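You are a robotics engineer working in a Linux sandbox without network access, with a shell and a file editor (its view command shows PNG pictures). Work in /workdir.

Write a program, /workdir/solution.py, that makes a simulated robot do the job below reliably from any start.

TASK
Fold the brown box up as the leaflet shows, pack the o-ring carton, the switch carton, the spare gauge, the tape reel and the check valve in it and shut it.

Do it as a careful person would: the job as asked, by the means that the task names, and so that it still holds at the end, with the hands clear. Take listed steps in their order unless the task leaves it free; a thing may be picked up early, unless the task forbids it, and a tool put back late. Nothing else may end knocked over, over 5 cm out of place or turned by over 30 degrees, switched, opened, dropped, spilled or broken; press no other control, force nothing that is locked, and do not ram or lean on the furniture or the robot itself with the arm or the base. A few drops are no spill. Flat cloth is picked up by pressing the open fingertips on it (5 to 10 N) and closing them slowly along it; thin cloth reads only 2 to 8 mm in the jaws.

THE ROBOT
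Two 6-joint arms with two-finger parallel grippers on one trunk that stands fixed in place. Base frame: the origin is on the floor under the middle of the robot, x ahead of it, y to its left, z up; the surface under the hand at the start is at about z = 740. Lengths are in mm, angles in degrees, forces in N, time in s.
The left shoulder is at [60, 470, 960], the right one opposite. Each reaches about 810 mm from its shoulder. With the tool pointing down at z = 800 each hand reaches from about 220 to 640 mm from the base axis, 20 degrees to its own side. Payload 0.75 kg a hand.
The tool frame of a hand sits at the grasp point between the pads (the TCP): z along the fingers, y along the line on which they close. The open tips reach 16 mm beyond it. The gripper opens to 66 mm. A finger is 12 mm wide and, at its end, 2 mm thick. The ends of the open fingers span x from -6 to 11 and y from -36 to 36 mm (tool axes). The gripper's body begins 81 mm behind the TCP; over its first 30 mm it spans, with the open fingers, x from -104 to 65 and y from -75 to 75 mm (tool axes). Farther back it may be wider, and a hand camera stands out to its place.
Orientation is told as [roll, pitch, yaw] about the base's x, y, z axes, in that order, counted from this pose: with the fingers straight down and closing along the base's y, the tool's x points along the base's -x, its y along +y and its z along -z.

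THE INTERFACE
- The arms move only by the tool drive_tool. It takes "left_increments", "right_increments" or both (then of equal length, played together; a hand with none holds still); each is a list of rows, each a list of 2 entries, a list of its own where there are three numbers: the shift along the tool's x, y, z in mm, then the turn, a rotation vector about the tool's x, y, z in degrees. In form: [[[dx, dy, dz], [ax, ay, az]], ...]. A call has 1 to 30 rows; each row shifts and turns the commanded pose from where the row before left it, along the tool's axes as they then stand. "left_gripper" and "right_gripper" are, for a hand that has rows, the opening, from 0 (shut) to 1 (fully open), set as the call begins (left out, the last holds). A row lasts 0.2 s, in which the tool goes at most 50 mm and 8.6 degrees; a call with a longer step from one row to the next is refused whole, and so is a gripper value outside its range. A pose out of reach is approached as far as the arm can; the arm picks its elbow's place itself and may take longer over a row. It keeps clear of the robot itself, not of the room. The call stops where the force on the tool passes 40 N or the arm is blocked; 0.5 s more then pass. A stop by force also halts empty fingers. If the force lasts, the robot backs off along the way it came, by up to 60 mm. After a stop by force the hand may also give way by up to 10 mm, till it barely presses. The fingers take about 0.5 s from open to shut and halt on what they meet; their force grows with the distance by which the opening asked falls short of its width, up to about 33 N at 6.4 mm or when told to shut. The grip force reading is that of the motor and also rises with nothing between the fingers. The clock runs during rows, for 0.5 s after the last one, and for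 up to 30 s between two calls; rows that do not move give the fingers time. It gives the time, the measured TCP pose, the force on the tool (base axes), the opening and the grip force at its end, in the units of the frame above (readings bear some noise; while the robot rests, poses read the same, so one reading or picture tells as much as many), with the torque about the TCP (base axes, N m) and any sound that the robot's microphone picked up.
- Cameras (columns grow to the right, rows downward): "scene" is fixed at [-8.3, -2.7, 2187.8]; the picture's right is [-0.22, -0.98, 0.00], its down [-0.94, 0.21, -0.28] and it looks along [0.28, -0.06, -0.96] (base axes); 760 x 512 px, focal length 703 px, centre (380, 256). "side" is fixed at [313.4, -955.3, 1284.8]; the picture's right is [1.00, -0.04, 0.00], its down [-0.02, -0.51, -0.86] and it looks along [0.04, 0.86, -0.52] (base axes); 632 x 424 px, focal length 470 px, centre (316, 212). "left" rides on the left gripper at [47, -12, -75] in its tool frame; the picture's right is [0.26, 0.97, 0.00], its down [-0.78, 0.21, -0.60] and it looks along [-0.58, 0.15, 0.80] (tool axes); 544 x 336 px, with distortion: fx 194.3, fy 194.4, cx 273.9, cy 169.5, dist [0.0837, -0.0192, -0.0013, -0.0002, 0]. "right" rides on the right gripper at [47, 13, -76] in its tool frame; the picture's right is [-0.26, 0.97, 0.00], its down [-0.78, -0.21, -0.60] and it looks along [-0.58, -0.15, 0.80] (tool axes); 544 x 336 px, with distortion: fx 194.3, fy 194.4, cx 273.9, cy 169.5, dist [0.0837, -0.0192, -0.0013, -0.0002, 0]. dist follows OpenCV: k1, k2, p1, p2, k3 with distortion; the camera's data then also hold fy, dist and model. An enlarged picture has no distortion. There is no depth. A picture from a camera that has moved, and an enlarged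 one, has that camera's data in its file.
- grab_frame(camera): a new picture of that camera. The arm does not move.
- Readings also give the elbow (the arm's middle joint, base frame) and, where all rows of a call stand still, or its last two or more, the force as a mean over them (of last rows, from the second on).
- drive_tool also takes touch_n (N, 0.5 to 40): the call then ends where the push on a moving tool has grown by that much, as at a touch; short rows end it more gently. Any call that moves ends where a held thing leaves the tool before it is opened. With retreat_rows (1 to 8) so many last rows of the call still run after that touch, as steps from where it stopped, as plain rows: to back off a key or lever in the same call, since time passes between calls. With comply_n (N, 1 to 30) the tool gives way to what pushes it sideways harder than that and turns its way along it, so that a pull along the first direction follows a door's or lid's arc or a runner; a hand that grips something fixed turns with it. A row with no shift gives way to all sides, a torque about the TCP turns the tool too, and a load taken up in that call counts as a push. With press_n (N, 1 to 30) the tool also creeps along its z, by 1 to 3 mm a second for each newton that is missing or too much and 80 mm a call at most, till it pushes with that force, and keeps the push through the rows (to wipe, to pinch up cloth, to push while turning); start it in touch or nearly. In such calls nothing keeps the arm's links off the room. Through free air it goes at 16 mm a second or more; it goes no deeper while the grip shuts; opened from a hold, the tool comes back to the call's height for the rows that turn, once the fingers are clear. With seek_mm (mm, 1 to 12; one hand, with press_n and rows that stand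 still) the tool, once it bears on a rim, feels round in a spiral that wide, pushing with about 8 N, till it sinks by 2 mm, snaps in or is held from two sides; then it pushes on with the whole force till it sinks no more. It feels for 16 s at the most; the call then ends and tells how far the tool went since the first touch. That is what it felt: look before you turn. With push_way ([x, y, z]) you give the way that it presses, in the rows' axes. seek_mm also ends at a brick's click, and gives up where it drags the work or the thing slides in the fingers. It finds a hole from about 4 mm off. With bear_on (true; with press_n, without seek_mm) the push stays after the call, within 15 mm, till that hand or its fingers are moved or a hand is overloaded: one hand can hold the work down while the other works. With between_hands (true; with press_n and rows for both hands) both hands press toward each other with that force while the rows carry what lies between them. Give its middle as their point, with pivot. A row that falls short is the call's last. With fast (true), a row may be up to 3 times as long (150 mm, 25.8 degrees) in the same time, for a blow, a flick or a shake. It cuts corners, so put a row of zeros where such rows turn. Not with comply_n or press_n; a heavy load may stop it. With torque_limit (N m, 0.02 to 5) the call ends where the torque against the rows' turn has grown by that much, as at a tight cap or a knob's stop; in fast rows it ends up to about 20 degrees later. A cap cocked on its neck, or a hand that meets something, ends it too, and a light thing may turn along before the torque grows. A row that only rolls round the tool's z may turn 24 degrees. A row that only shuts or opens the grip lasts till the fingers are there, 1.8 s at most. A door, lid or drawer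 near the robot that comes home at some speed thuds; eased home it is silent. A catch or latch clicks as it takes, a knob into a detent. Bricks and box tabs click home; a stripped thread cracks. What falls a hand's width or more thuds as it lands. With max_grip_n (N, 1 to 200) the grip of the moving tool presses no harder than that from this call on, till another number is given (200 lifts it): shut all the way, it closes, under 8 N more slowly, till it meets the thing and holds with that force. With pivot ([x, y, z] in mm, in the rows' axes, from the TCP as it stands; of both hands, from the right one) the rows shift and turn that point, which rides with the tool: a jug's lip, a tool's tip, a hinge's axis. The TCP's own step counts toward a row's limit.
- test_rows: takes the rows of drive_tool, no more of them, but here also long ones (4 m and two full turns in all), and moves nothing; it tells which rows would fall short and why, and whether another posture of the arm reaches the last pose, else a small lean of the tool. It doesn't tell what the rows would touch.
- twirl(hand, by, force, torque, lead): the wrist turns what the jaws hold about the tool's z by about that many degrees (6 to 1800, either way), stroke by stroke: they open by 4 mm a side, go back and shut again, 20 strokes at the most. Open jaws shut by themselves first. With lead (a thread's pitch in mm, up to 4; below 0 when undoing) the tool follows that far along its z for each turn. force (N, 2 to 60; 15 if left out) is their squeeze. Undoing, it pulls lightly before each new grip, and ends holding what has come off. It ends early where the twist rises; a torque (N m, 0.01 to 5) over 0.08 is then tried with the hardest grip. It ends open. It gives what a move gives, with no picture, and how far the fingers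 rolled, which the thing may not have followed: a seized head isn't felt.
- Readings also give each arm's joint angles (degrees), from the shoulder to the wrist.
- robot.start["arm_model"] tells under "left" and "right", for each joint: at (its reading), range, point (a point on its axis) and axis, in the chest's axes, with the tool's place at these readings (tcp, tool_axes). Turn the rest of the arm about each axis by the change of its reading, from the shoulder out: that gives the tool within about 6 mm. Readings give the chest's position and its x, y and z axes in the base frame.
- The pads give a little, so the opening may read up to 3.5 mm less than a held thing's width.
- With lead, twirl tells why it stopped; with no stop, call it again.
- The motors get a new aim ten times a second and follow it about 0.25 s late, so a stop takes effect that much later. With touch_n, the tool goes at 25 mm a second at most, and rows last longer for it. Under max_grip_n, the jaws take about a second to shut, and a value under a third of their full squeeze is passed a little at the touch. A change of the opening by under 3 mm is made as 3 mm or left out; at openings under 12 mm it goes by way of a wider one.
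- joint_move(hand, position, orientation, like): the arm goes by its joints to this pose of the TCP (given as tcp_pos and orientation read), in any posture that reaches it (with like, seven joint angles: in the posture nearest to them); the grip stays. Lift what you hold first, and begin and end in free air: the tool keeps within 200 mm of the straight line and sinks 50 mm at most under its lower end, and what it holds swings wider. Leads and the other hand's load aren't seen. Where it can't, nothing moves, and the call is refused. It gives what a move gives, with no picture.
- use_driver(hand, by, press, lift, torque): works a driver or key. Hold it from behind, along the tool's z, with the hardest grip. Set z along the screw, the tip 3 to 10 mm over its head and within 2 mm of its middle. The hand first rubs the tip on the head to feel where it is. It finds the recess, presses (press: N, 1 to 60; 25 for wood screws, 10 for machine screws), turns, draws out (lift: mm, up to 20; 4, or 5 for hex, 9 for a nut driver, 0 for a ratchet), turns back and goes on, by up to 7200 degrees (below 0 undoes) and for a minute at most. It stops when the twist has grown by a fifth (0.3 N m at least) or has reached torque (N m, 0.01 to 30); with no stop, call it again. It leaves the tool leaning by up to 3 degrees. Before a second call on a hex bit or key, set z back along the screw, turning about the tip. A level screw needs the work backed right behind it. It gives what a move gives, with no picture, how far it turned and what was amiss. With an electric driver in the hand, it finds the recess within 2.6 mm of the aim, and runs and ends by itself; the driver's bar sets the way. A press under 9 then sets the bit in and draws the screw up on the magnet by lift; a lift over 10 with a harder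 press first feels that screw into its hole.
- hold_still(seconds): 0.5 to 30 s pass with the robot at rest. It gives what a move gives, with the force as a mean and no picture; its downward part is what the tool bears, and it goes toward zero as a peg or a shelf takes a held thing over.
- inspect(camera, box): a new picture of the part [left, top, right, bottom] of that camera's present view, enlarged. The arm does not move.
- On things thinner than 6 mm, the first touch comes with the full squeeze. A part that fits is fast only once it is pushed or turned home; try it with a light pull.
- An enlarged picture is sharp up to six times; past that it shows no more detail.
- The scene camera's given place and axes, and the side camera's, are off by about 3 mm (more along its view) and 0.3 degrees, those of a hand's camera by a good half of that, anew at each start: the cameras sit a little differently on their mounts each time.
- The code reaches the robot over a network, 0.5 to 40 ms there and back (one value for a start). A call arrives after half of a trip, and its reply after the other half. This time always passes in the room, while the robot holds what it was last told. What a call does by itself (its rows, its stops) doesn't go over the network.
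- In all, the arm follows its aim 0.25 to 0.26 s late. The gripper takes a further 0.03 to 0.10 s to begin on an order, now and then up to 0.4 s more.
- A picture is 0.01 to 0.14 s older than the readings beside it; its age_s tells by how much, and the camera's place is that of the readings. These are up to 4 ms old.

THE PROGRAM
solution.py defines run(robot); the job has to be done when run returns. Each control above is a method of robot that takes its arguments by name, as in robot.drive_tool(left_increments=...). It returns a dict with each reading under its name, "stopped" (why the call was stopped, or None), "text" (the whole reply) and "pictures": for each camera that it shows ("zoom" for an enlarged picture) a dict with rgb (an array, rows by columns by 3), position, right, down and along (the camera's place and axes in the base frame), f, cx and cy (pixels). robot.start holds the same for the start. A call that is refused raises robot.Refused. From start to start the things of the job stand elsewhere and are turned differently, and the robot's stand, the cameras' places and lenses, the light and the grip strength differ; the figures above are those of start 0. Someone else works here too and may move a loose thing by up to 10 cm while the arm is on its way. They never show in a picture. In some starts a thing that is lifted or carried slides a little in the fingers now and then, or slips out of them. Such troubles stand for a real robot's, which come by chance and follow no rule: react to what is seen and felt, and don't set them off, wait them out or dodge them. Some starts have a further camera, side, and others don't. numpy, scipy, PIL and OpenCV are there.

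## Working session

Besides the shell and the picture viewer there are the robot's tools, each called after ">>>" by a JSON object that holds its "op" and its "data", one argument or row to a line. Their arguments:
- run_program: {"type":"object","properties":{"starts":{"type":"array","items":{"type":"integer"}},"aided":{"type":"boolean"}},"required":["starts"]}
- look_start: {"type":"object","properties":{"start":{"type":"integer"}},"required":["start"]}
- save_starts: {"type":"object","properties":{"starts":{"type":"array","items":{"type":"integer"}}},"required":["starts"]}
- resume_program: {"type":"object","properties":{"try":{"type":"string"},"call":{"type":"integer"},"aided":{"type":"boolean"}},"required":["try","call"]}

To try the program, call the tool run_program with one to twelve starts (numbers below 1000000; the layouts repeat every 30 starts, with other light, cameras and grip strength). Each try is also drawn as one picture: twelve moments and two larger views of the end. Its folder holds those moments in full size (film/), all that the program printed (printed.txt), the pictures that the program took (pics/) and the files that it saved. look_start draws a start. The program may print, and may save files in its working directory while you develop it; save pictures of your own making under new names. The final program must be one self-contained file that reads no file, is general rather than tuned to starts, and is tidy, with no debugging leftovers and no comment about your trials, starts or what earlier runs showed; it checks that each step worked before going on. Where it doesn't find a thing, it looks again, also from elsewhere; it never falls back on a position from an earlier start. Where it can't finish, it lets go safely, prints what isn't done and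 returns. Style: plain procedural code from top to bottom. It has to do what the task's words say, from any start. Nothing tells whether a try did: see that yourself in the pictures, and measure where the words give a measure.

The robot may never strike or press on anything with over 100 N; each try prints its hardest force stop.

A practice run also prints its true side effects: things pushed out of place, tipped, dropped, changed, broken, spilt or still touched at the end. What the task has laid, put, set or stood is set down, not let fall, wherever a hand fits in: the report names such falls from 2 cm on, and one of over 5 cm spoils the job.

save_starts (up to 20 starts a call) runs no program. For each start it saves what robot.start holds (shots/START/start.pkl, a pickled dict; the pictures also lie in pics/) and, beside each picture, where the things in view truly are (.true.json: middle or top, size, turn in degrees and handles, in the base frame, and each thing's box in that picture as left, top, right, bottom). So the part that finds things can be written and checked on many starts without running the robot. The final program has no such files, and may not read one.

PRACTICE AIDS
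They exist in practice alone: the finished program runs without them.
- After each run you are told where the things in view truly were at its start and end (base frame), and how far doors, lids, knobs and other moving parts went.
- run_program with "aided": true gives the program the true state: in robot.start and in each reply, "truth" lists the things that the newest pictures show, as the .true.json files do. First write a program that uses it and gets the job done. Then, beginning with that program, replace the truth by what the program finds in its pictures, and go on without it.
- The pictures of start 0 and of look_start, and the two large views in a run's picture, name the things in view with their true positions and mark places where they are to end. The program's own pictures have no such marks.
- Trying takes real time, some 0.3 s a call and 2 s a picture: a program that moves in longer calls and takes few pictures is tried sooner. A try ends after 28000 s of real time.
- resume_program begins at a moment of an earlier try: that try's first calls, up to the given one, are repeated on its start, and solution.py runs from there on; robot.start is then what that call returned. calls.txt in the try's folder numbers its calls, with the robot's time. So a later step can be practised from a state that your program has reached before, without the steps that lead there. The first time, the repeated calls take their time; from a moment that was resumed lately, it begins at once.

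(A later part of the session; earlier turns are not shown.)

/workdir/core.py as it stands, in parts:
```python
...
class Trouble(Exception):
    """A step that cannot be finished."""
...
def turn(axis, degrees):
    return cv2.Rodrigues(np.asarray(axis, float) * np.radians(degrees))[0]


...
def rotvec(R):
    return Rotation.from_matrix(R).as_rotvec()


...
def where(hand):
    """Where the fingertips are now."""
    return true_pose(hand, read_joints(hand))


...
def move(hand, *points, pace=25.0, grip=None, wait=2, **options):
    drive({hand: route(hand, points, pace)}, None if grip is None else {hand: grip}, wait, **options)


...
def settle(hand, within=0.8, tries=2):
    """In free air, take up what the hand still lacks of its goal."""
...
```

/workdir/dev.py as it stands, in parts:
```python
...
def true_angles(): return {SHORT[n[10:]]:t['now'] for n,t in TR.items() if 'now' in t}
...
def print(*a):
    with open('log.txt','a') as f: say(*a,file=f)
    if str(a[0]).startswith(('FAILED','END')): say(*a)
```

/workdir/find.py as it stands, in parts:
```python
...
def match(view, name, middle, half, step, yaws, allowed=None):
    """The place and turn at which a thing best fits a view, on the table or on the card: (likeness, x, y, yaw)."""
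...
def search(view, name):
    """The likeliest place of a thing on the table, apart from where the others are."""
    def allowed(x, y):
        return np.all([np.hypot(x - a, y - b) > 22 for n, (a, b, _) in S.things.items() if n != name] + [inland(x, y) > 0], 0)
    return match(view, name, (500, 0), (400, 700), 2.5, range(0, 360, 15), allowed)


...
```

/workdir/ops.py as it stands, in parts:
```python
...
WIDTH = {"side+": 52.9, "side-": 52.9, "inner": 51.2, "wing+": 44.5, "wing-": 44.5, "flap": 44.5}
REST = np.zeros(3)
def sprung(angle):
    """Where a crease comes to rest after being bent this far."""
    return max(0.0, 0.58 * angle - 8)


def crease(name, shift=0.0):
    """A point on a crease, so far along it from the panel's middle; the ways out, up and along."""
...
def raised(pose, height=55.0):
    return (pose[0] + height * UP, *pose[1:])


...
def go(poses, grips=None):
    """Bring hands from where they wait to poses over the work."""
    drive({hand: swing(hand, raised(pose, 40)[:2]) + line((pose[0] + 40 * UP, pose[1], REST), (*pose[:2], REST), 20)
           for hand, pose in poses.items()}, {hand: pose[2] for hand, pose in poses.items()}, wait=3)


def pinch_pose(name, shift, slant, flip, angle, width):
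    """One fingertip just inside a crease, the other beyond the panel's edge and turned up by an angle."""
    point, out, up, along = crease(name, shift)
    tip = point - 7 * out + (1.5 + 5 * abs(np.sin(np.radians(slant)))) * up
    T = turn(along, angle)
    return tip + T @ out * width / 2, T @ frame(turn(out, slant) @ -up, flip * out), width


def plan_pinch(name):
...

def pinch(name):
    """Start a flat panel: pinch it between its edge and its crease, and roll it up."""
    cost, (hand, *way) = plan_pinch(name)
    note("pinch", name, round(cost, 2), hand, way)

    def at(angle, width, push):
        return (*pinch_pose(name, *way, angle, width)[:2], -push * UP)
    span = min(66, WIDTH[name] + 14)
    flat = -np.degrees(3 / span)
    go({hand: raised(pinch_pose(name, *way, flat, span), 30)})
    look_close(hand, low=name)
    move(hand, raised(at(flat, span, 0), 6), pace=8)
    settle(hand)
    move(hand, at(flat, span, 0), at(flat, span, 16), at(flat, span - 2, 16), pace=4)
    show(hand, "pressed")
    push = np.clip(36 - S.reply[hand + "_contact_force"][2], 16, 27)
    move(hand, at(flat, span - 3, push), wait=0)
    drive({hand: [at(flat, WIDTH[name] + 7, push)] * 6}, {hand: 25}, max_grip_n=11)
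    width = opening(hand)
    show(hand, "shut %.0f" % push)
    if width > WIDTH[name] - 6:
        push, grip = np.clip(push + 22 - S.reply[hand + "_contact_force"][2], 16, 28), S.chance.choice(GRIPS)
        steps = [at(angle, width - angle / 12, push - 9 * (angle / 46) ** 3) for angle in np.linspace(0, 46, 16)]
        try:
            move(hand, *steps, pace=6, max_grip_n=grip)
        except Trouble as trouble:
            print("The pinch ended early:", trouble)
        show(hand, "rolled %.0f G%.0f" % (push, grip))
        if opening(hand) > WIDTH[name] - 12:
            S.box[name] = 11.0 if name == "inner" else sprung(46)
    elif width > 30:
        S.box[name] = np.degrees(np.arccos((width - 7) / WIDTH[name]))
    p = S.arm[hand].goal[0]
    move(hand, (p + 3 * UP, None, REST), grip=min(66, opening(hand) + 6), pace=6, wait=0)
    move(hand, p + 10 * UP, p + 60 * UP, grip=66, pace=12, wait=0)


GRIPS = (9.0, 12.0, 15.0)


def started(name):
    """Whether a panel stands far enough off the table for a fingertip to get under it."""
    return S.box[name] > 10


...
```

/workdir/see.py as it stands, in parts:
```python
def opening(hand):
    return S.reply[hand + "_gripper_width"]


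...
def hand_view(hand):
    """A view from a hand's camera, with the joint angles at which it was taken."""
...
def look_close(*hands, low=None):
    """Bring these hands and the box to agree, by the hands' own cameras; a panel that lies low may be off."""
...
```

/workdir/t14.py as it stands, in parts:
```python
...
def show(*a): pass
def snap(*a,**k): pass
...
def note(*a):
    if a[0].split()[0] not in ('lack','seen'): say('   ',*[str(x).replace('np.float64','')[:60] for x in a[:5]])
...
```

View /workdir/v/a.png

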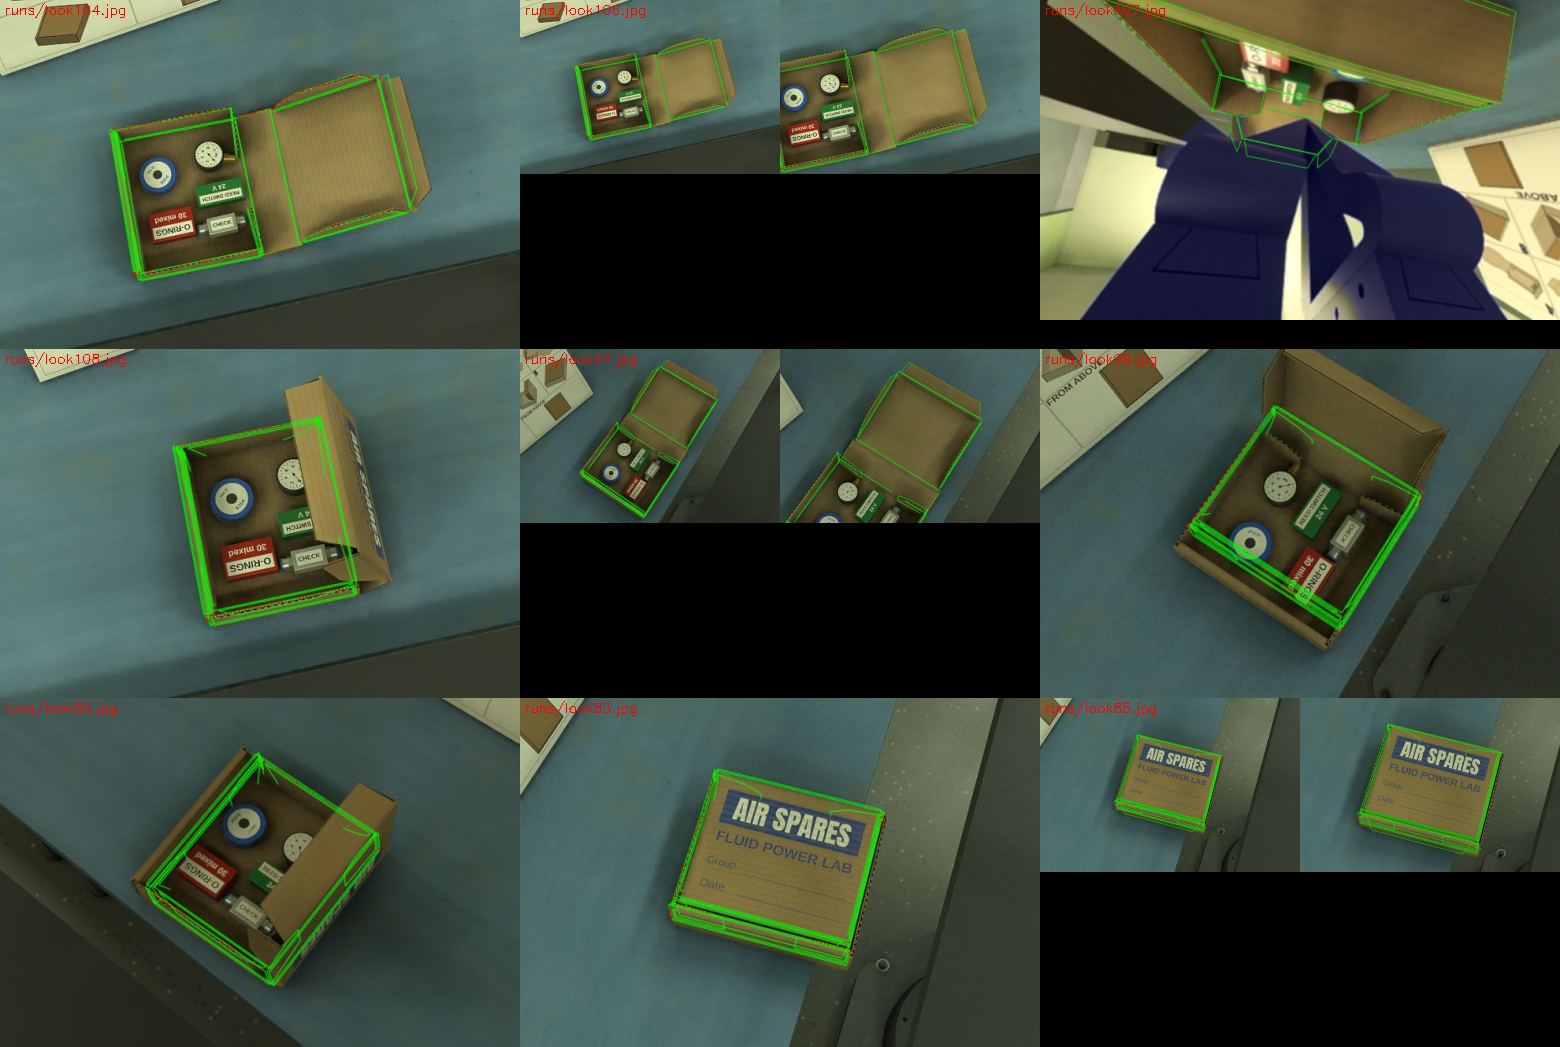

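```bash
cd /workdir; for s in 0 6 7 10 14 15 16 3 9; do echo == $s; grep -A9 -m1 "^pinch inner" runs/063_start$s/log.txt | cut -c1-190 | grep -v "^   c"; done 2>/dev/null | head -90
```

```text
== 0
pinch inner 0.43 left [0, -4, -1]
look46 l 62 [ 0.  -0.   0.   0.   0.1 -0.2] err [11.7  0.8  0. ] 
pressed l d [-0.3  1.4  1.1] rot [0.2 0.3 0. ] F [-2.3  2.4 20. ] w 64.8 0.0 | BE+=95 box [401.  11. 742. 180.]
shut 16 l d [0.  2.5 0.9] rot [0.2 0.4 0.7] F [-3.4  4.3 20.6] w 57.0 9.0 |  box [401.  13. 741. 180.]
rolled 18 G12 l d [-0.7  0.7  0.6] rot [-2.6  1.5  2.8] F [-4.2  9.  20.9] w 52.5 10.3 | rim=10 inner=39 box [ 404.    8.  742. -179.]
look47 s 293 [] err [12.3 -0.   0.1] 
roll 0.88 left [0, 0, 1] ('right', 0, 60, 40, 35, 0)
look48 l 64 [-0.   0.2  0.1 -0.  -0.1  0.1] err [12.2 -0.2  0.1] 
== 6
pinch inner 0.62 left [0, -4, -1]
look41 l 62 [ 0.  -0.  -0.   0.   0.  -0.1] err [ 1.7 -3.5 -0.8] 
pressed l d [0.8 2.6 0.9] rot [0.2 0.3 0.5] F [-1.7  2.1 21.7] w 65.2 1.0 | BE+=96 box [ 411.   10.  742. -179.]
shut 16 l d [1.1 6.3 0.9] rot [0.2 0.5 1.3] F [-4.5  6.9 24.5] w 55.2 7.6 |  box [ 412.   14.  742. -179.]
rolled 16 G15 l d [2.3 0.8 0.5] rot [-2.5  1.4  2.5] F [-3.2  7.7 18.4] w 47.9 14.6 | inner=39 rim=6 box [ 414.    3.  742. -179.]
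look42 s 266 [] err [ 1.4 -3.6 -1.1] 
roll 0.87 left [0, 0, 1] ('right', 0, 60, 40, 35, 0)
look43 l 59 [-0.   0.3  0.2 -0.2 -0.2  0.1] err [ 1.2 -3.9 -1.1] 
== 7
pinch inner 0.38 right [0, 4, 1]
look45 r 62 [ 0. -0. -0.  0.  0. -0.] err [-2.6 -4.9 -0.3] 
pressed r d [-0.9 -1.1  0.5] rot [-0.4  0.6  0.2] F [-0.9 -2.6 18.4] w 65.0 0.0 | BE-=94
shut 17 r d [-1.3  0.4  0.2] rot [-0.2  0.7 -0.4] F [-1.7 -2.2 19.6] w 55.7 11.1 |  box [412.  -8. 742.   0.]
rolled 20 G12 r d [-1.1 -1.3  0.3] rot [ 3.1  2.  -3.8] F [-3.8 -9.4 23.4] w 52.1 11.1 | inner=40 rim=9 box [413.  -6. 742.   0.]
  !! heard: thud
look46 s 0 [] err [-148.6  597.1  126.7] inner=11(17)
look47 s 133 [] err [-9.  -7.3 -0.8] inner=11(17)
== 10
pinch inner 0.49 left [0, -4, -1]
look49 l 63 [ 0.   0.   0.  -0.1  0.1 -0.1] err [ 0.4 -3.7 -0.8] 
pressed l d [ 0.4 -0.2  0.6] rot [0.3 0.1 0.1] F [-1.8  3.5 19.9] w 65.7 0.6 | BE+=95 box [ 413.   14.  741. -179.]
shut 16 l d [0.6 2.8 0.3] rot [0.3 0.2 0.5] F [-3.7  6.2 21.4] w 59.7 11.4 |  box [ 413.   18.  741. -179.]
rolled 17 G12 l d [ 0.4 -1.9 -0.8] rot [-3.2  0.9  2.6] F [-2.8  8.7 17.6] w 52.1 11.2 | rim=10 inner=37 box [ 416.    9.  742. -179.]
look50 s 301 [] err [ 1.3 -4.4 -0.1] 
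roll 0.9 left [0, 0, 1] ('right', 0, 60, 40, 35, 0)
look51 l 42 [ 0.   0.1  0.1 -0.2 -0.2  0. ] err [ 1.4 -4.4 -0.1] 
== 14
pinch inner 0.44 left [0, -4, -1]
look48 l 62 [ 0.  -0.   0.   0.1  0.1 -0.1] err [-0.8  1.5  0.3] 
pressed l d [-0.1  1.2 -0.1] rot [ 0.6  0.1 -0.2] F [-1.5  2.4 16.4] w 64.9 0.1 | BE+=95 box [ 409.    8.  741. -180.]
shut 19 l d [-0.7  0.6 -0.5] rot [0.3 0.1 0. ] F [-0.5  1.  17.3] w 57.8 8.7 |  box [ 410.    9.  742. -180.]
rolled 23 G12 l d [-2.   1.5 -1.7] rot [-3.8  2.2  4. ] F [-4.  11.2 25.3] w 53.8 9.5 | rim=12 inner=38 box [ 412.    7.  741. -179.]
look49 s 300 [] err [-0.6  1.4  0.3] 
roll 0.89 left [0, 0, 1] ('right', 0, 60, 40, 35, 0)
look50 l 48 [ 0.   0.   0.1 -0.5 -0.4 -0. ] err [-0.4  1.5  0.2] 
== 15
pinch inner 0.49 left [0, -4, -1]
look48 l 59 [ 0.  -0.1 -0.   0.1  0.1 -0.1] err [3.2 1.1 0.5] 
pressed l d [0.4 1.4 1.6] rot [-0.1  0.4 -0. ] F [-0.7  3.5 22.1] w 65.5 0.9 | BE+=95 box [ 407.    7.  741. -180.]
shut 16 l d [0.7 4.1 1.4] rot [-0.1  0.6  1.1] F [-2.8  6.  22.1] w 57.4 9.8 |  box [ 407.   10.  741. -180.]
rolled 17 G9 l d [1.3 0.9 1.1] rot [-2.8  1.5  2.6] F [-3.1  8.6 20.4] w 52.5 8.6 | rim=15 inner=33 box [ 411.    5.  742. -179.]
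look49 s 298 [] err [3.4 2.  0.4] 
roll 0.91 left [0, 0, 1] ('right', 0, 60, 40, 35, 0)
look50 l 33 [ 0.   0.   0.  -0.1  0.1 -0. ] err [3.4 2.  0.4] 
== 16
pinch inner 0.45 left [0, -4, -1]
look48 l 62 [ 0.  -0.   0.  -0.   0.1 -0.1] err [-4.2  1.6  0.4] 
pressed l d [ 0.1  1.8 -0.5] rot [0.4 0.4 0.2] F [-0.6  2.7 17.6] w 64.2 0.0 | BE+=95
shut 20 l d [-0.2  3.2 -0.8] rot [0.2 0.9 0.8] F [-0.4  2.7 20.2] w 57.0 9.0 |  box [ 414.   10.  741. -180.]
rolled 20 G15 l d [-0.2  1.2 -1.6] rot [-3.6  2.1  4.1] F [-2.5  8.9 22.2] w 51.8 12.9 | rim=8 inner=41 box [ 416.    5.  742. -179.]
look49 s 0 [] err [-167.2 -507.4  -99.6] inner=11(16)
look50 s 61 [] err [-4.8  9.1 -2.3] inner=11(16)
== 3
== 9
```

```bash
cd /workdir; sed -n 100,135p ops.py; cat pack.py; cat find.py
```

```text
GRIPS = (9.0, 12.0, 15.0)


def started(name):
    """Whether a panel stands far enough off the table for a fingertip to get under it."""
    return S.box[name] > 10


def hold_pose(hand, x, y, veer, tilt, roll):
    """Shut fingers standing on the card at a place given in the box's axes."""
    p = box_point(x, y, 3 + 3 * np.sin(np.radians(tilt)))
    away = p - SHOULDER[hand]
    return p, lean(np.degrees(np.arctan2(away[1], away[0])) + veer, tilt, roll), 0


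def stands(hand, places):
    """Ways for a hand to stand on these places, each with how much it is disliked."""
    return [((tilt / 60) ** 2 + (veer / 80) ** 2, hand, x, y, veer, tilt, roll) for x, y in places
            if box_point(x, y)[0] > S.table.front + 12 for veer in (-40, -20, 0, 20, 40) for tilt in (15, 25, 35, 45) for roll in (-90, 0, 90)]


def plan_hold(hand, places, card, partner):
    """How a hand can hold the box down, clear of the card and of the other hand."""
    def poses(*option):
        return [raised(hold_pose(*option)), hold_pose(*option)]
    return ranked(stands(hand, places), poses, [around(), (card, 2, 12), (hand_points(partner), 25, 60)])[0]


def plan_pair(options, poses_of, obstacles, places, card):
    """The best way for one hand to work while the other holds the box down."""
    ways, pairs = ranked(options, poses_of, obstacles), []
    for hand in HANDS:
        for cost, way in [w for w in ways if w[1][0] == hand][:3]:
            more, hold = plan_hold(other(hand), places, card, poses_of(*way))
            pairs.append((cost + more, way, hold))
    return min(pairs, key=lambda pair: pair[0])


def grip_pose(name, place, floor, flip, tilt, side, twist, gap):
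    """Fingers astride a thing, so far apart from it; leaning along it by tilt and across it by side."""
    _, width, height = THINGS[name][0]
    across = rot_z(np.radians(place[2] + twist + flip))[:, 1]
    R = turn(np.cross(across, UP), side) @ turn(across, tilt) @ frame(-UP, across)
    width = min(66, width + gap + (0 if name in ("tape reel", "spare gauge") else 0.4 * abs(twist)))
    low = 4 + abs(R[2]) @ [5.5, width / 2, 0]
    return np.array([*place[:2], TABLE + floor + height / 2]) + R[:, 2] * (height / 2 - low) / -R[2, 2], R, width


def grips(name, exact):
    """Ways to grip a thing, each with how much it is disliked; exact ones tell how it lies in the fingers."""
    x, y, yaw = S.things[name]
    twists = {"tape reel": range(0, 180, 15), "spare gauge": (-30, -15, 0, 15, 30)}.get(name, (0,) if exact else (-25, 0, 25))
    price = {"tape reel": 0, "spare gauge": 1 / 60}.get(name, 1 / 18)
    return [((tilt / 35) ** 2 + (side / 9) ** 2 + (price * twist) ** 2, hand, flip, tilt, side, twist)
            for hand in HANDS if np.linalg.norm(SHOULDER[hand][:2] - (x, y)) < 760
            for flip in (0, 180) for tilt in (-40, -30, -20, -10, 0, 10, 20, 30, 40) for side in (-8, 0, 8) for twist in twists]


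def plan_carry(name, targets, exact):
    """The best way to take a thing to one of some places (dislike, x, y, yaw): cost, hand, grip, place."""
    obstacles, start = [around(name), (card_points(S.box), 1, 8)], S.things[name]

    def taking(hand, *way):
        pose = grip_pose(name, start, floor, *way, 26)
        return [raised(pose, 70), raised(pose, 35), pose]
    floor, best = floor_at(start), (np.inf, None, None, None)
    for cost, (hand, flip, tilt, side, twist) in ranked(grips(name, exact), taking, obstacles, 4)[:12]:
        def putting(hand, x, y, yaw):
            pose = grip_pose(name, (x, y, yaw - twist), 3, flip, tilt, 0, twist, 8)
            return [raised(pose, 70), raised(pose, 35), pose]
        more, (_, x, y, yaw) = ranked([(dislike, hand, *place) for dislike, *place in targets], putting, obstacles)[0]
        best = min(best, (cost + more, hand, (flip, tilt, side, twist), (x, y, yaw - twist)), key=lambda b: b[0])
    return best


def carry(name, plan, height):
    """Take a thing up and set it down elsewhere; False if it was not where it had been seen, or got away."""
    _, hand, (flip, tilt, side, twist), target = plan
    width, floor = THINGS[name][0][1], floor_at(S.things[name])
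    note("carry", name, round(plan[0], 2), hand, plan[2], np.array(target))
    p, R, gap = grip_pose(name, S.things[name], floor, flip, tilt, side, twist, 26)
    park([other(hand)])
    go({hand: (p - 30 * R[:, 2] + 40 * UP, R, 66)})
    found = refine(hand_view(hand), name, (0, *S.things[name]), 25)
    shift, spin = np.subtract(found[1:3], S.things[name][:2]), (found[3] - S.things[name][2] + 90) % 180 - 90
    note("  seen", round(found[0], 2), shift, spin)
    if found[0] < 0.6 or np.linalg.norm(shift) > 15 or abs(spin) > 20:
        del S.things[name]
        return False
    place = (*found[1:3], S.things.pop(name)[2] + spin)
    p, R, gap = grip_pose(name, place, floor, flip, tilt, side, twist, 26)
    move(hand, (p + 30 * UP, R), pace=12, grip=gap)
    settle(hand)
    move(hand, p, pace=6)
    settle(hand, 1.5, 1)
    move(hand, grip=0, wait=7, max_grip_n=16)
    show(hand, "gripped")

    def holding():
        return width - 6 < opening(hand) < gap - 3
    if holding():
        q, Q, _ = grip_pose(name, target, floor_at(target), flip, tilt, 0, twist, 0)
        move(hand, p + 10 * UP, p + height * UP, pace=10, wait=0)
        way = swing(hand, (q + height * UP, Q), 3)
        drive({hand: [(np.array([*point[:2], p[2] + height]), axes, push) for point, axes, push in way]}, wait=3)
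        show(hand, "over")
    if not holding():
        move(hand, grip=gap, wait=3, max_grip_n=200)
        rise(hand)
        return False
    settle(hand)
    move(hand, q + 15 * UP, pace=10, wait=0)
    move(hand, q, (q, None, -2 * UP), pace=4)
    show(hand, "down")
    move(hand, (q, None, REST), grip=min(66, width + 8), wait=4)
    move(hand, q + 25 * UP, pace=8, wait=0)
    rise(hand)
    S.things[name] = target
    return True


def footprint(boxes):
    """The faces of the hull round the blank as it lies in these ways."""
    corners = [np.array(PANELS[name][3]) @ R[:2, :2].T + t[:2] for box in boxes for name, (R, t) in placed(box).items()]
    return ConvexHull(np.vstack(corners)).equations


def free_places(name, zone):
    """Places where a thing can wait outside a zone, lying along the line to the nearer shoulder."""
    grid = np.mgrid[280:641:30, -580:581:20].reshape(2, -1).T.astype(float)
    apart = np.min([np.linalg.norm(grid - place[:2], axis=1) for n, place in S.things.items() if n != name] + [np.full(len(grid), 200.0)], 0)
    margins, places = np.column_stack([(grid @ zone[:, :2].T + zone[:, 2]).max(1), apart, inland(*grid.T)]), []
    for (x, y), (clear, apart, edge) in zip(grid, margins):
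        away = [x, y] - SHOULDER[HANDS[int(y < 0)]][:2]
        dislike = (shortfall(clear, 70, 110) + shortfall(apart, 75, 110) + shortfall(edge, 35, 70)
                   + ((np.linalg.norm(away) - 400) / 200) ** 2 + np.hypot(*np.subtract((x, y), S.things[name][:2])) / 500)
        places += [(dislike, x, y, np.degrees(np.arctan2(away[1], away[0])) + flip) for flip in (0, 180)]
    return sorted(places)[:12]


def box_places(name):
    """Places in the box for a thing, in the row that is nearer to the hand on its side."""
    group, across = ROWS[name]
    length = 56 if name == "spare gauge" else THINGS[name][0][0]
    rows = (73 - length / 2, length / 2 - 62)
    row = rows[int((group == "left") != (np.cos(np.radians(S.box["yaw"])) > 0))]
    others, places = around(name)[0], []
    for x, y, flip in [(x, y, flip) for y in rows for x in across + np.arange(-96, 97, 6) for flip in (1, -1)]:
        place = (*box_point(x, y - 7 * flip * (name == "spare gauge"))[:2], S.box["yaw"] + 90 * flip)
        if abs(x) + THINGS[name][0][1] / 2 < 76:
            gap = cKDTree(others).query(body(name, *place))[0].min()
            places.append((abs(x - across) / 12 + 3 * (y != row) + shortfall(gap, 4, 9), *place))
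    return sorted(places)[:8]


ROWS = {"tape reel": ("left", -36), "o-ring carton": ("left", 38), "spare gauge": ("right", -46),
        "switch carton": ("right", 6), "check valve": ("right", 52)}


# Each thing: length, width and height, and how it looks from above (colour, then a rectangle or a disc).
CLOTH, CARD, WHITE, PRINT = (74, 100, 98), (85, 70, 38), (195, 198, 163), (142, 146, 115)
THINGS = {
    "tape reel": ((52, 52, 17), [((46, 81, 124), 0, 0, 26), (WHITE, 0, 0, 19), ((45, 50, 37), 0, 0, 6.5)]),
    "o-ring carton": ((60, 40, 20), [((140, 45, 29), -30, -20, 30, 20), (WHITE, -27, 1, 27, 17),
                                     (PRINT, -24, 5, 24, 13), ((167, 110, 85), -22, -12, 22, -5)]),
    "spare gauge": ((42, 42, 22), [((130, 115, 50), 18, -5, 35, 5), ((35, 40, 32), 0, 0, 21), ((182, 187, 158), 0, 0, 19)]),
    "switch carton": ((65, 30, 20), [((37, 110, 45), -32.5, -15, 32.5, 15), (WHITE, -29.5, 0, 29.5, 12.5),
                                     (PRINT, -26, 3, 26, 9), ((103, 148, 92), -9, -9, 9, -4)]),
    "check valve": ((68, 24, 20), [((50, 80, 105), -34, -7, 34, 7), ((112, 122, 94), -31, -7.5, 31, 7.5),
                                   ((127, 136, 104), -20, -12, 20, 12), (WHITE, -15, -7, 15, 7), (PRINT, -13, -3, 13, 3)]),
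}


def hues(rgb):
    """Lightness and two colour differences, on which the light's strength and cast are only offsets."""
    red, green, blue = cv2.split(np.log(rgb.astype(np.float32) + 20))
    return cv2.merge([0.3 * (red + green + blue), 1.5 * (red - green), 0.75 * (red + green) - 1.5 * blue])


def is_cloth(rgb):
    red, green, blue = cv2.split(rgb.astype(np.float32))
    return (blue > 1.12 * red) & (green > 1.1 * red) & (blue > 0.8 * green) & (blue < 1.25 * green) & (blue > 35)


def from_above(view, image, z, step, middle=(500, 0), half=(400, 700)):
    """An image of a view laid out on a level plane; also the x and y of its rows and columns."""
    xs, ys = (np.arange(m - h, m + h, step) for m, h in zip(middle, half))
    grid = np.stack([*np.meshgrid(xs, ys, indexing="ij"), np.full((len(xs), len(ys)), z)], -1)
    pixels = project(view.picture, view.camera, grid.reshape(-1, 3)).reshape(len(xs), len(ys), 2)
    return cv2.remap(image, pixels.astype(np.float32), None, cv2.INTER_LINEAR), xs, ys


def outside(shape, points):
    """How far points lie outside a rectangle or a disc."""
    if len(shape) == 3:
        return np.linalg.norm(points - shape[:2], axis=-1) - shape[2]
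    return np.maximum(shape[:2] - points, points - shape[2:]).max(-1)


def body(name, x, y, yaw):
    """Points all through a thing that lies at this place."""
    grid = np.mgrid[-36:37:4, -28:29:4].reshape(2, -1).T.astype(float)
    grid = grid[np.min([outside(shape, grid) for _, *shape in THINGS[name][1]], 0) <= 1.5]
    points = np.vstack([np.insert(grid, 2, z, 1) for z in (8, THINGS[name][0][2] + 2)])
    return points @ rot_z(np.radians(yaw)).T + [x, y, TABLE]


def painted(name, yaw, step, ground):
    """A thing as it looks from above, and the weight of each pixel of that."""
    n = int(44 / step)
    grid = np.mgrid[-n:n + 1, -n:n + 1].transpose(1, 2, 0) * step @ rot_z(np.radians(yaw))[:2, :2]
    image, nearest = np.zeros((2 * n + 1, 2 * n + 1, 3)) + ground, np.inf
    for colour, *shape in THINGS[name][1]:
        image += np.clip(0.5 - outside(shape, grid) / (1.5 * step), 0, 1)[..., None] * (colour - image)
        nearest = np.minimum(nearest, outside(shape, grid))
    return hues(image), np.interp(nearest, (0, 1, 6, 7), (1, 0.5, 0.5, 0))


def likeness(image, pattern, weight):
    """How like a pattern an image is at each place, 1 at the most."""
    def total(a, b):
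        return cv2.matchTemplate(a, b.astype(np.float32), cv2.TM_CCORR)
    weight = weight / weight.sum()
    mean = (pattern * weight[..., None]).sum((0, 1))
    means = np.dstack([total(plane, weight) for plane in cv2.split(image)])
    spread, wanted = total((image * image).sum(2), weight) - (means * means).sum(2), (((pattern - mean) ** 2).sum(2) * weight).sum()
    return (total(image, (pattern - mean) * weight[..., None]) / np.sqrt(wanted * np.maximum(spread, 0.3 * wanted))
            - (means - mean) ** 2 @ [0.2, 0.6, 0.6])


def match(view, name, middle, half, step, yaws, allowed=None):
    """The place and turn at which a thing best fits a view, on the table or on the card: (likeness, x, y, yaw)."""
    rgb, n, best = view.picture["rgb"], int(44 / step), (-1.0, 0, 0, 0)
    cloth = rgb[is_cloth(rgb)]
    for floor, ground in ((0, CLOTH), (3, CARD)):
        image, xs, ys = from_above(view, rgb, TABLE + floor + THINGS[name][0][2], step, middle, np.add(half, 44))
        image = hues(image * (CLOTH / np.median(cloth, 0) if len(cloth) > 500 else 1.0))
        places = np.meshgrid(xs[n:-n], ys[n:-n], indexing="ij")
        free = (floor_at(places) == floor) & (allowed(*places) if allowed else True)
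        for yaw in ([0] if name == "tape reel" else yaws) if free.any() else []:
            _, value, _, (column, row) = cv2.minMaxLoc(likeness(image, *painted(name, yaw, step, ground)) * free)
            best = max(best, (value, xs[row + n], ys[column + n], yaw))
    return best


def floor_at(place):
    """How thick the card is under a place, or under many."""
    points = np.column_stack([np.ravel(place[0]), np.ravel(place[1]), np.zeros(np.size(place[0]))])
    on = [within(name, (points + TABLE * UP - t) @ R) for name, (R, t) in placed(S.box).items() if R[2, 2] > 0.99 and t[2] < TABLE + 30]
    return 3.0 * np.any(on, 0).reshape(np.shape(place[0]))


def patches(mask, share):
    """The convex hull of those patches of a mask that have at least this share of the largest one's area."""
    _, labels, stats, _ = cv2.connectedComponentsWithStats(mask)
    kept = np.isin(labels, 1 + np.flatnonzero(stats[1:, 4] >= share * stats[1:, 4].max())).astype(np.uint8)
    return cv2.fillConvexPoly(np.zeros_like(kept), cv2.convexHull(cv2.findNonZero(kept)), 1)


def survey(view):
    """Note the table's top, and the leaflet that leans back on it."""
    rgb, xs, ys = from_above(view, view.picture["rgb"], TABLE, 5.0, (560, 0), (440, 800))
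    rgb, square = cv2.medianBlur(rgb, 3), np.ones((5, 5))
    cloth = cv2.morphologyEx(is_cloth(rgb).astype(np.uint8), cv2.MORPH_OPEN, square)
    top, (column, row, width, depth) = np.zeros_like(cloth), cv2.boundingRect(patches(cloth, 0.005))
    top[row:row + depth, column:column + width] = 1
    paper = cv2.dilate(top, np.ones((81, 1))) & (rgb.min(2) > 1.15 * np.median(rgb[cloth > 0][:, 2]))
    sheet = patches(cv2.morphologyEx(paper, cv2.MORPH_CLOSE, square), 1.0)
    rows, columns = (index[::7] for index in np.nonzero(sheet))
    height = 0.75 * (xs[rows] - xs[sheet.argmax(0)[columns]])
    points, eye = np.column_stack([xs[rows], ys[columns], np.full(len(rows), TABLE)]), view.camera[1]
    S.leaflet = (points + (eye - points) * (height / (eye[2] - TABLE))[:, None])[height < 200]
    S.table = SimpleNamespace(xs=xs, ys=ys, front=xs[row], edge=5.0 * cv2.distanceTransform(top & ~sheet, cv2.DIST_L2, 5))


def inland(x, y):
    """How far places are from the table's edges and the leaflet."""
    t = S.table
    return t.edge[np.clip(np.searchsorted(t.xs, x), 0, len(t.xs) - 1), np.clip(np.searchsorted(t.ys, y), 0, len(t.ys) - 1)]


def refine(view, name, found, half):
    """A closer fit of a thing near where it was found."""
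    rough = match(view, name, found[1:3], (half, half), 1.5, range(0, 360, 10))
    return match(view, name, rough[1:3], (3, 3), 0.75, rough[3] + np.arange(-8, 9, 2))


def search(view, name):
    """The likeliest place of a thing on the table, apart from where the others are."""
    def allowed(x, y):
        return np.all([np.hypot(x - a, y - b) > 22 for n, (a, b, _) in S.things.items() if n != name] + [inland(x, y) > 0], 0)
    return match(view, name, (500, 0), (400, 700), 2.5, range(0, 360, 15), allowed)


def find_things():
    """See from above where the things are now; for one that does not show, look with the hands' cameras too."""
    park()
    view, known, S.things = scene_view(), S.things, {}
    for name, place in known.items():
        found = match(view, name, place[:2], (6, 6), 1.5, place[2] + np.arange(-10, 11, 5))
        if found[0] > 0.62:
            S.things[name] = place
    for name in [name for name in THINGS if name not in S.things]:
        found = search(view, name)
        found = refine(scene_view(np.array([*found[1:3], TABLE + 20]), 110), name, found, 20)
        if found[0] > 0.6:
            S.things[name] = found[1:]
    for hand, x, y in [(hand, x, -SENSE[hand] * y) for hand in HANDS for x, y in ((330, 470), (480, 400), (400, 120))]:
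        if len(S.things) < len(THINGS):
            drive({hand: swing(hand, (np.array([x, y, 930.0]), lean(SENSE[hand] * 20, 20, 180)))}, {hand: 66}, wait=4)
            view = hand_view(hand)
            for name in [name for name in THINGS if name not in S.things]:
                found = refine(view, name, search(view, name), 10)
                if found[0] > 0.68:
                    S.things[name] = found[1:]
            park()
    seen_things()


def seen_things():
    pass
```

```bash
cd /workdir; python3 - <<'E'
import re,glob,numpy as np
rows=[]
for f in sorted(glob.glob('runs/06[1345]_start*/log.txt')):
    L=open(f).read().split('\n'); op=''
    for i,l in enumerate(L):
        if re.match(r'(pinch|bend|ear|squeeze|roll|lift|lid) ',l): op=' '.join(l.split()[:2])
        m=re.match(r'\s+close (\S+) (\S+)',l)
        if m: rows.append((float(m[1]),float(m[2]),f[5:-8],op,L[i-1][:150]))
a=np.array([r[:2] for r in rows]); print(len(a),np.percentile(a,[50,90,99,99.7],axis=0))
for r in sorted(rows,reverse=True)[:14]: print(r)
E
grep -h "^look.*err" runs/06[1345]_start*/log.txt | grep " s " | awk '{print}' | python3 -c "
import sys,re
n=0
for l in sys.stdin:
    m=re.search(r'err \[(.*?)\]',l); v=[float(x) for x in m[1].split()]
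    if max(abs(v[0]),abs(v[1]))>18: n+=1; print(l[:130].strip())
print(n)" | tail -45
```

```text
534 [[0.      0.02   ]
 [0.      0.16   ]
 [0.0667  0.4367 ]
 [0.09401 0.53203]]
(0.12, 0.62, '063_start14', 'lid 115.82', 'look92 l 0 [0. 0. 0. 0. 0. 0.] err [-74. 570.   0.] rim=90(95) inner=90(84) back=52(77) lid=44(36) flap=36(60)')
(0.1, 0.04, '063_start16', 'roll 181.86', 'look55 l 7 [-0.   0.1  0.1  0.1 -0.1 -0. ] err [-4.8  9.1 -2.3] inner=11(16)')
(0.09, 0.02, '063_start7', 'pinch inner', 'look123 r 13 [-0.   0.1  0.1  0.   0.1  0. ] err [-9.1 -6.8 -1.1] inner=0(51)')
(0.09, 0.01, '063_start7', 'pinch inner', 'look140 r 12 [-0.   0.   0.  -0.   0.1  0. ] err [-8.4 -6.2 -0.2] inner=0(51)')
(0.08, 0.02, '063_start7', 'pinch inner', 'look81 r 14 [-0.   0.1  0.1 -0.   0.1  0. ] err [-8.7 -6.2 -0.3] inner=-0(48)')
(0.07, 0.02, '063_start7', 'pinch inner', 'look98 r 13 [-0.   0.1  0.1 -0.1  0.1  0. ] err [-9.  -6.6 -1. ] inner=0(48)')
(0.06, 0.34, '063_start14', 'lid 126.07', 'look96 l 0 [ 0.  0.  0. -0.  0.  0.] err [-74. 570.   0.] rim=90(95) inner=90(84) back=94(48) flap=12(60)')
(0.05, 0.0, '063_start14', 'lift 1.01', '   close 0.00 0.08')
(0.04, 0.02, '063_start7', 'pinch inner', 'look112 r 8 [-0.  -0.1  0.  -0.3  0.2  0.1] err [-7.9 -5.9 -1.1] inner=0(49)')
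(0.02, 0.15, '063_start6', 'roll 0.87', 'look43 l 59 [-0.   0.3  0.2 -0.2 -0.2  0.1] err [ 1.2 -3.9 -1.1] ')
(0.02, 0.01, '063_start7', 'pinch inner', 'look64 r 22 [ 0.1 -0.3  0.   0.3  0.  -0.5] err [-7.9 -8.  -0.4] inner=-1(37)')
(0.02, 0.01, '063_start6', 'lift 0.99', '   close 0.01 0.15')
(0.02, 0.0, '063_start15', 'lift 1.04', '   close 0.00 0.14')
(0.02, 0.0, '063_start10', 'lift 1.13', '   close 0.01 0.22')
look85 s 25 [] err [103.7  16.9 166.6] inner=0(16)
look87 s 23 [] err [103.3  15.8 166.4] inner=0(16)
look89 s 23 [] err [103.5  15.8 166.4] inner=0(16)
look92 s 23 [] err [102.2  15.9 166.4] inner=0(16)
look94 s 23 [] err [104.8  15.9 166.4] inner=0(16)
look96 s 23 [] err [104.4  16.  166.4] inner=0(16)
look98 s 24 [] err [104.9  15.8 166.4] inner=0(16)
look100 s 23 [] err [102.4  15.6 166.3] inner=0(16)
look103 s 24 [] err [104.4  15.3 166.3] inner=0(16)
look105 s 23 [] err [102.6  14.9 166.2] inner=0(16)
look107 s 20 [] err [104.6  14.5 166.2] inner=0(16)
look109 s 27 [] err [104.6  15.1 166.3] inner=0(16)
look111 s 22 [] err [103.7  15.4 166.4] inner=0(16)
look114 s 24 [] err [103.8  15.5 166.4] inner=0(16)
look116 s 22 [] err [104.4  14.6 166.2] inner=0(16)
look118 s 25 [] err [104.5  15.1 166.3] inner=0(16)
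look120 s 25 [] err [103.7  15.7 166.4] inner=0(16)
look122 s 24 [] err [104.1  15.4 166.4] inner=0(16)
look125 s 25 [] err [105.1  15.1 166.3] inner=0(16)
look128 s 26 [] err [103.2  15.2 166.3] inner=0(16)
look130 s 26 [] err [103.8  15.3 166.4] inner=0(16)
look132 s 29 [] err [104.   15.5 166.4] inner=0(16)
look135 s 19 [] err [103.3  15.5 166.1] inner=0(16)
look80 s 27 [] err [  7.3 -82.8   0.1] back=15(0) lid=8(-1)
look84 s 44 [] err [ 23.5 -25.9 -90.3] BE+=96(90) BE-=96(90) lid=90(95) W+=90(97) flap=90(85)
look46 s 0 [] err [-148.6  597.1  126.7] inner=11(17)
look74 s 10 [] err [ 155.5  -45.9 -150.6] inner=0(48)
look76 s 9 [] err [ 154.1  -46.1 -150.7] inner=0(48)
look78 s 10 [] err [ 153.1  -46.7 -151.2] inner=0(48)
look80 s 9 [] err [ 153.3  -46.3 -150.9] inner=0(48)
look91 s 7 [] err [ 153.8  -46.6 -151.6] inner=0(48)
look93 s 8 [] err [ 152.6  -47.4 -152. ] inner=0(48)
look95 s 10 [] err [ 154.   -45.7 -151.4] inner=0(48)
look97 s 10 [] err [ 155.9  -45.9 -151.1] inner=0(48)
look111 s 12 [] err [ 155.9  -46.1 -151.5] inner=0(49)
look114 s 12 [] err [ 159.3  -46.7 -150.1] inner=0(51)
look116 s 11 [] err [ 159.   -47.2 -150.3] inner=0(51)
look118 s 14 [] err [ 159.5  -46.5 -150.1] inner=0(51)
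look120 s 13 [] err [ 158.1  -47.5 -150.5] inner=0(51)
look122 s 11 [] err [ 158.3  -47.4 -150.4] inner=0(51)
look133 s 13 [] err [ 159.6  -46.9 -149.4] inner=0(51)
look135 s 11 [] err [ 160.2  -46.5 -149.2] inner=0(51)
look137 s 13 [] err [ 159.2  -47.1 -149.5] inner=0(51)
look139 s 10 [] err [ 159.3  -45.8 -149.3] inner=0(51)
80
```

```bash
cd /workdir
cp ops.py ops_063.py; cp lid.py lid_063.py; cp see.py see_063.py; cp box.py box_063.py
python3 - <<'E'
s=open('ops.py').read()
a=s.index('def pinch(name):'); b=s.index('def started(name):')
new='''def pinch(name):
    """Start a flat panel: pinch it between its edge and its crease, and roll it up."""
    cost, (hand, *way) = plan_pinch(name)
    note("pinch", name, round(cost, 2), hand, way)
    afford(cost)
    out, amend = crease(name)[1], np.eye(3)
    span, flat = min(66, WIDTH[name] + 12), -np.degrees(3 / (WIDTH[name] + 7))

    def at(angle, width, push, inward=0.0):
        (p, R, _), tip = pinch_pose(name, *way, angle, width), pinch_pose(name, *way, angle, 0)[0]
        return tip + amend @ (p - tip), amend @ R, -push * UP - inward * out

    def rolled():
        across = where(hand)[1][:, 1]
        return np.degrees(np.arcsin(across[2] * np.sign(across @ out)))
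    go({hand: (*raised(at(flat, span, 0), 30)[:2], span)})
    look_close(hand, low=name)
    move(hand, raised(at(flat, span, 0), 6), pace=8)
    settle(hand)
    aim, top, push = flat - 0.2, 0.0, 16.0
    move(hand, at(aim, span, 0), at(aim, span, push), pace=4)
    for _ in range(3):
        if rolled() - flat > 0.45:
            aim -= rolled() - flat
            move(hand, at(aim, span, push))
    move(hand, grip=25, wait=5, max_grip_n=11)
    width = opening(hand)
    show(hand, "shut")
    for angle in (2, 6, 10, 15, 20, 25, 31, 37, 44):
        if opening(hand) < WIDTH[name] - 12:
            break
        force = S.reply[hand + "_contact_force"]
        push = min(22 + max(0.0, 16 - force[2]), push + min(6.0, 0.7 * (34 - np.linalg.norm(force))))
        move(hand, at(angle, width - angle / 12, push * (1 - 0.3 * (angle / 46) ** 3), 3), pace=8, wait=0, max_grip_n=14 if angle > 2 else 11)
        note("    r%d ph%.1f th%.1f w%.1f P%.0f" % (angle, rolled(), true_angles().get(name, 0), opening(hand) - WIDTH[name], push), np.degrees(rotvec(pinch_pose(name, *way, angle, 0)[1].T @ where(hand)[1])), np.round(S.reply[hand + "_contact_force"]))
        amend = turn(np.degrees(rotvec(pinch_pose(name, *way, angle, 0)[1] @ where(hand)[1].T)), 0.8) @ amend
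        top = rolled() if opening(hand) > WIDTH[name] - 12 else top
    S.box[name], amend = min(sprung(top), 11 if name == "inner" else 90), np.eye(3)
    move(hand, (None, None, -6 * UP), wait=0)
    move(hand, (S.arm[hand].goal[0] + 4 * UP, None, REST), grip=opening(hand) + 3.5, pace=6, wait=1)
    show(hand, "eased")
    for _ in range(3):
        move(hand, raised(at(min(angle, 30), 66, 0), 8), raised(at(min(angle, 12), 66, 0), 14), raised(at(0, 66, 0), 40), grip=66, pace=10)
        show(hand, "PINCHED %s %.0f(%.0f)" % (name, S.box[name], true_angles().get(name, 0)))
        if name != "inner" or in_place(hand_view(hand)):
            return
        snap("hanging", 150, hand, True)
        move(hand, at(0, 66, 0), at(0, 66, 6), (at(0, 66, 0)[0] + 6 * out + 3 * UP, None, REST), pace=5)
    raise Trouble("the blank hangs on the hand")


'''
s=s[:a]+new+s[b:]
open('ops.py','w').write(s)
E
sed -n 1,30p t14.py; ls runs/063_start6/pics | tail -5; grep -n "def hold_down" -A14 ops.py
```

```text
exec(open('/workdir/t5.py').read().split("if __name__")[0])
import sys
class Fake:
    Refused=KeyError
    def __init__(s,start):
        s.start=start; s.r={k:v for k,v in start.items() if k not in('pictures','truth')}; s.r['text']=''; s.r['stopped']=None; s.cmd={}; s.t=0; s.minw=0
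    def put(s,h,p,R):
        s.cmd[h]=(p,R); q=inverse(h,p+R@TIP,R)[0]; p,R=forward(h,q+sag_and_play(q)[0])[:2]
        s.r[h+'_tcp_pos']=p-R@TIP; s.r[h+'_orientation']=Rotation.from_matrix(R@DOWN).as_euler('xyz',degrees=True); s.r[h+'_contact_force']=[0,0,20]
    def joint_move(s,hand,position,orientation):
        s.put(hand,np.array(position),Rotation.from_euler('xyz',orientation,degrees=True).as_matrix()@DOWN); s.r['time_s']+=.8; return dict(s.r)
    def drive_tool(s,**a):
        for h in HANDS:
            if h+'_increments' in a:
                p,R=s.cmd[h]; rows=a[h+'_increments']; assert 0<len(rows)<=30
                for d,w in rows:
                    if np.linalg.norm(d)>50 or np.linalg.norm(w)>8.6: say('LONG ROW',h,np.linalg.norm(d),np.linalg.norm(w),sys._getframe(2).f_code.co_name,sys._getframe(3).f_code.co_name)
                    p=p+R@d; R=R@turn(w,1)
                s.put(h,p,R); n=len(rows)
            if h+'_gripper' in a:
                assert h+'_increments' in a and 0<=a[h+'_gripper']<=1, a[h+'_gripper']
                fn=[sys._getframe(k).f_code.co_name for k in (1,2,3)]
                s.r[h+'_gripper_width']=max(66*a[h+'_gripper'],55 if 'pinch' in fn else THINGS[sys._getframe(3).f_locals['name']][0][1] if fn[2]=='carry' else 8 if 'seat_tabs' in fn else 0)
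        s.r['time_s']+=.5+.2*n; return dict(s.r,text='heard: click, click' if 'seat_tabs' in [sys._getframe(k).f_code.co_name for k in (1,2,3)] else '')
def heard(r): pass
def show(*a): pass
def snap(*a,**k): pass
def angles(): return ''
def note(*a):
    if a[0].split()[0] not in ('lack','seen'): say('   ',*[str(x).replace('np.float64','')[:60] for x in a[:5]])
916_scene.png
917_zoom.json
917_zoom.png
918_zoom.json
918_zoom.png
149:def hold_down(hold, force):
150-    hand, (p, R, _) = hold[0], hold_pose(*hold)
151-    move(hand, (p + 8 * UP, R), pace=12, wait=0)
152-    move(hand, p, (p, R, -force * UP), pace=4)
153-
154-
155-def let_go(hand):
156-    p = S.arm[hand].goal[0]
157-    move(hand, (p, None, REST), p + 8 * UP, p + 60 * UP, pace=12, wait=0)
158-
159-
160-def between(goal, k):
161-    """The box, part of the way from how it is to a goal."""
162-    return {**S.box, **{name: S.box[name] + k * (value - S.box[name]) for name, value in goal.items()}}
163-
```

```bash
cd /workdir; cat tools.py; tail -12 runs/063_start6/calls.txt | cut -c1-150; ls runs/063_start6/pics | grep -c png; cat runs/063_start6/pics/$(ls runs/063_start6/pics | grep json | tail -1)
```

```text
for f in ('core','box','plan','see','find','ops','pack','lid','main','dev'): exec(open(f'/workdir/{f}.py').read())
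import json,time
MOUNT={'left':(turn([-31.15,-23.97,72.4],1),np.array([44.8,-12.55,-91.6])),'right':(turn([-25.64,-33.35,100.78],1),np.array([44.6,12.25,-91.8]))}
def hand_from(h,pic):
    c=camera_of(pic); U,_,V=np.linalg.svd(c[0]@MOUNT[h][0].T); R=U@V; return c[1]-R@MOUNT[h][1],R
S.setbacks=0; S.chance=np.random.default_rng(1)
print=say
850 1918.4 s drive_tool
851 1920.4 s drive_tool
852 1923.1 s drive_tool
853 1925.7 s drive_tool
854 1926.7 s drive_tool
855 1932.8 s drive_tool
856 1933.6 s joint_move
857 1934.3 s joint_move
858 1934.3 s inspect
859 1934.6 s grab_frame
860 1934.9 s inspect
861 1935.2 s inspect
153
{"position": [282.7, 426.3, 1780.7], "right": [-0.9499, -0.3124, 0.0], "down": [-0.2912, 0.8855, -0.3621], "along": [0.1131, -0.344, -0.9321], "f": 1860.4, "cx": 330.9, "cy": 277.3, "age_s": 0.054}
```

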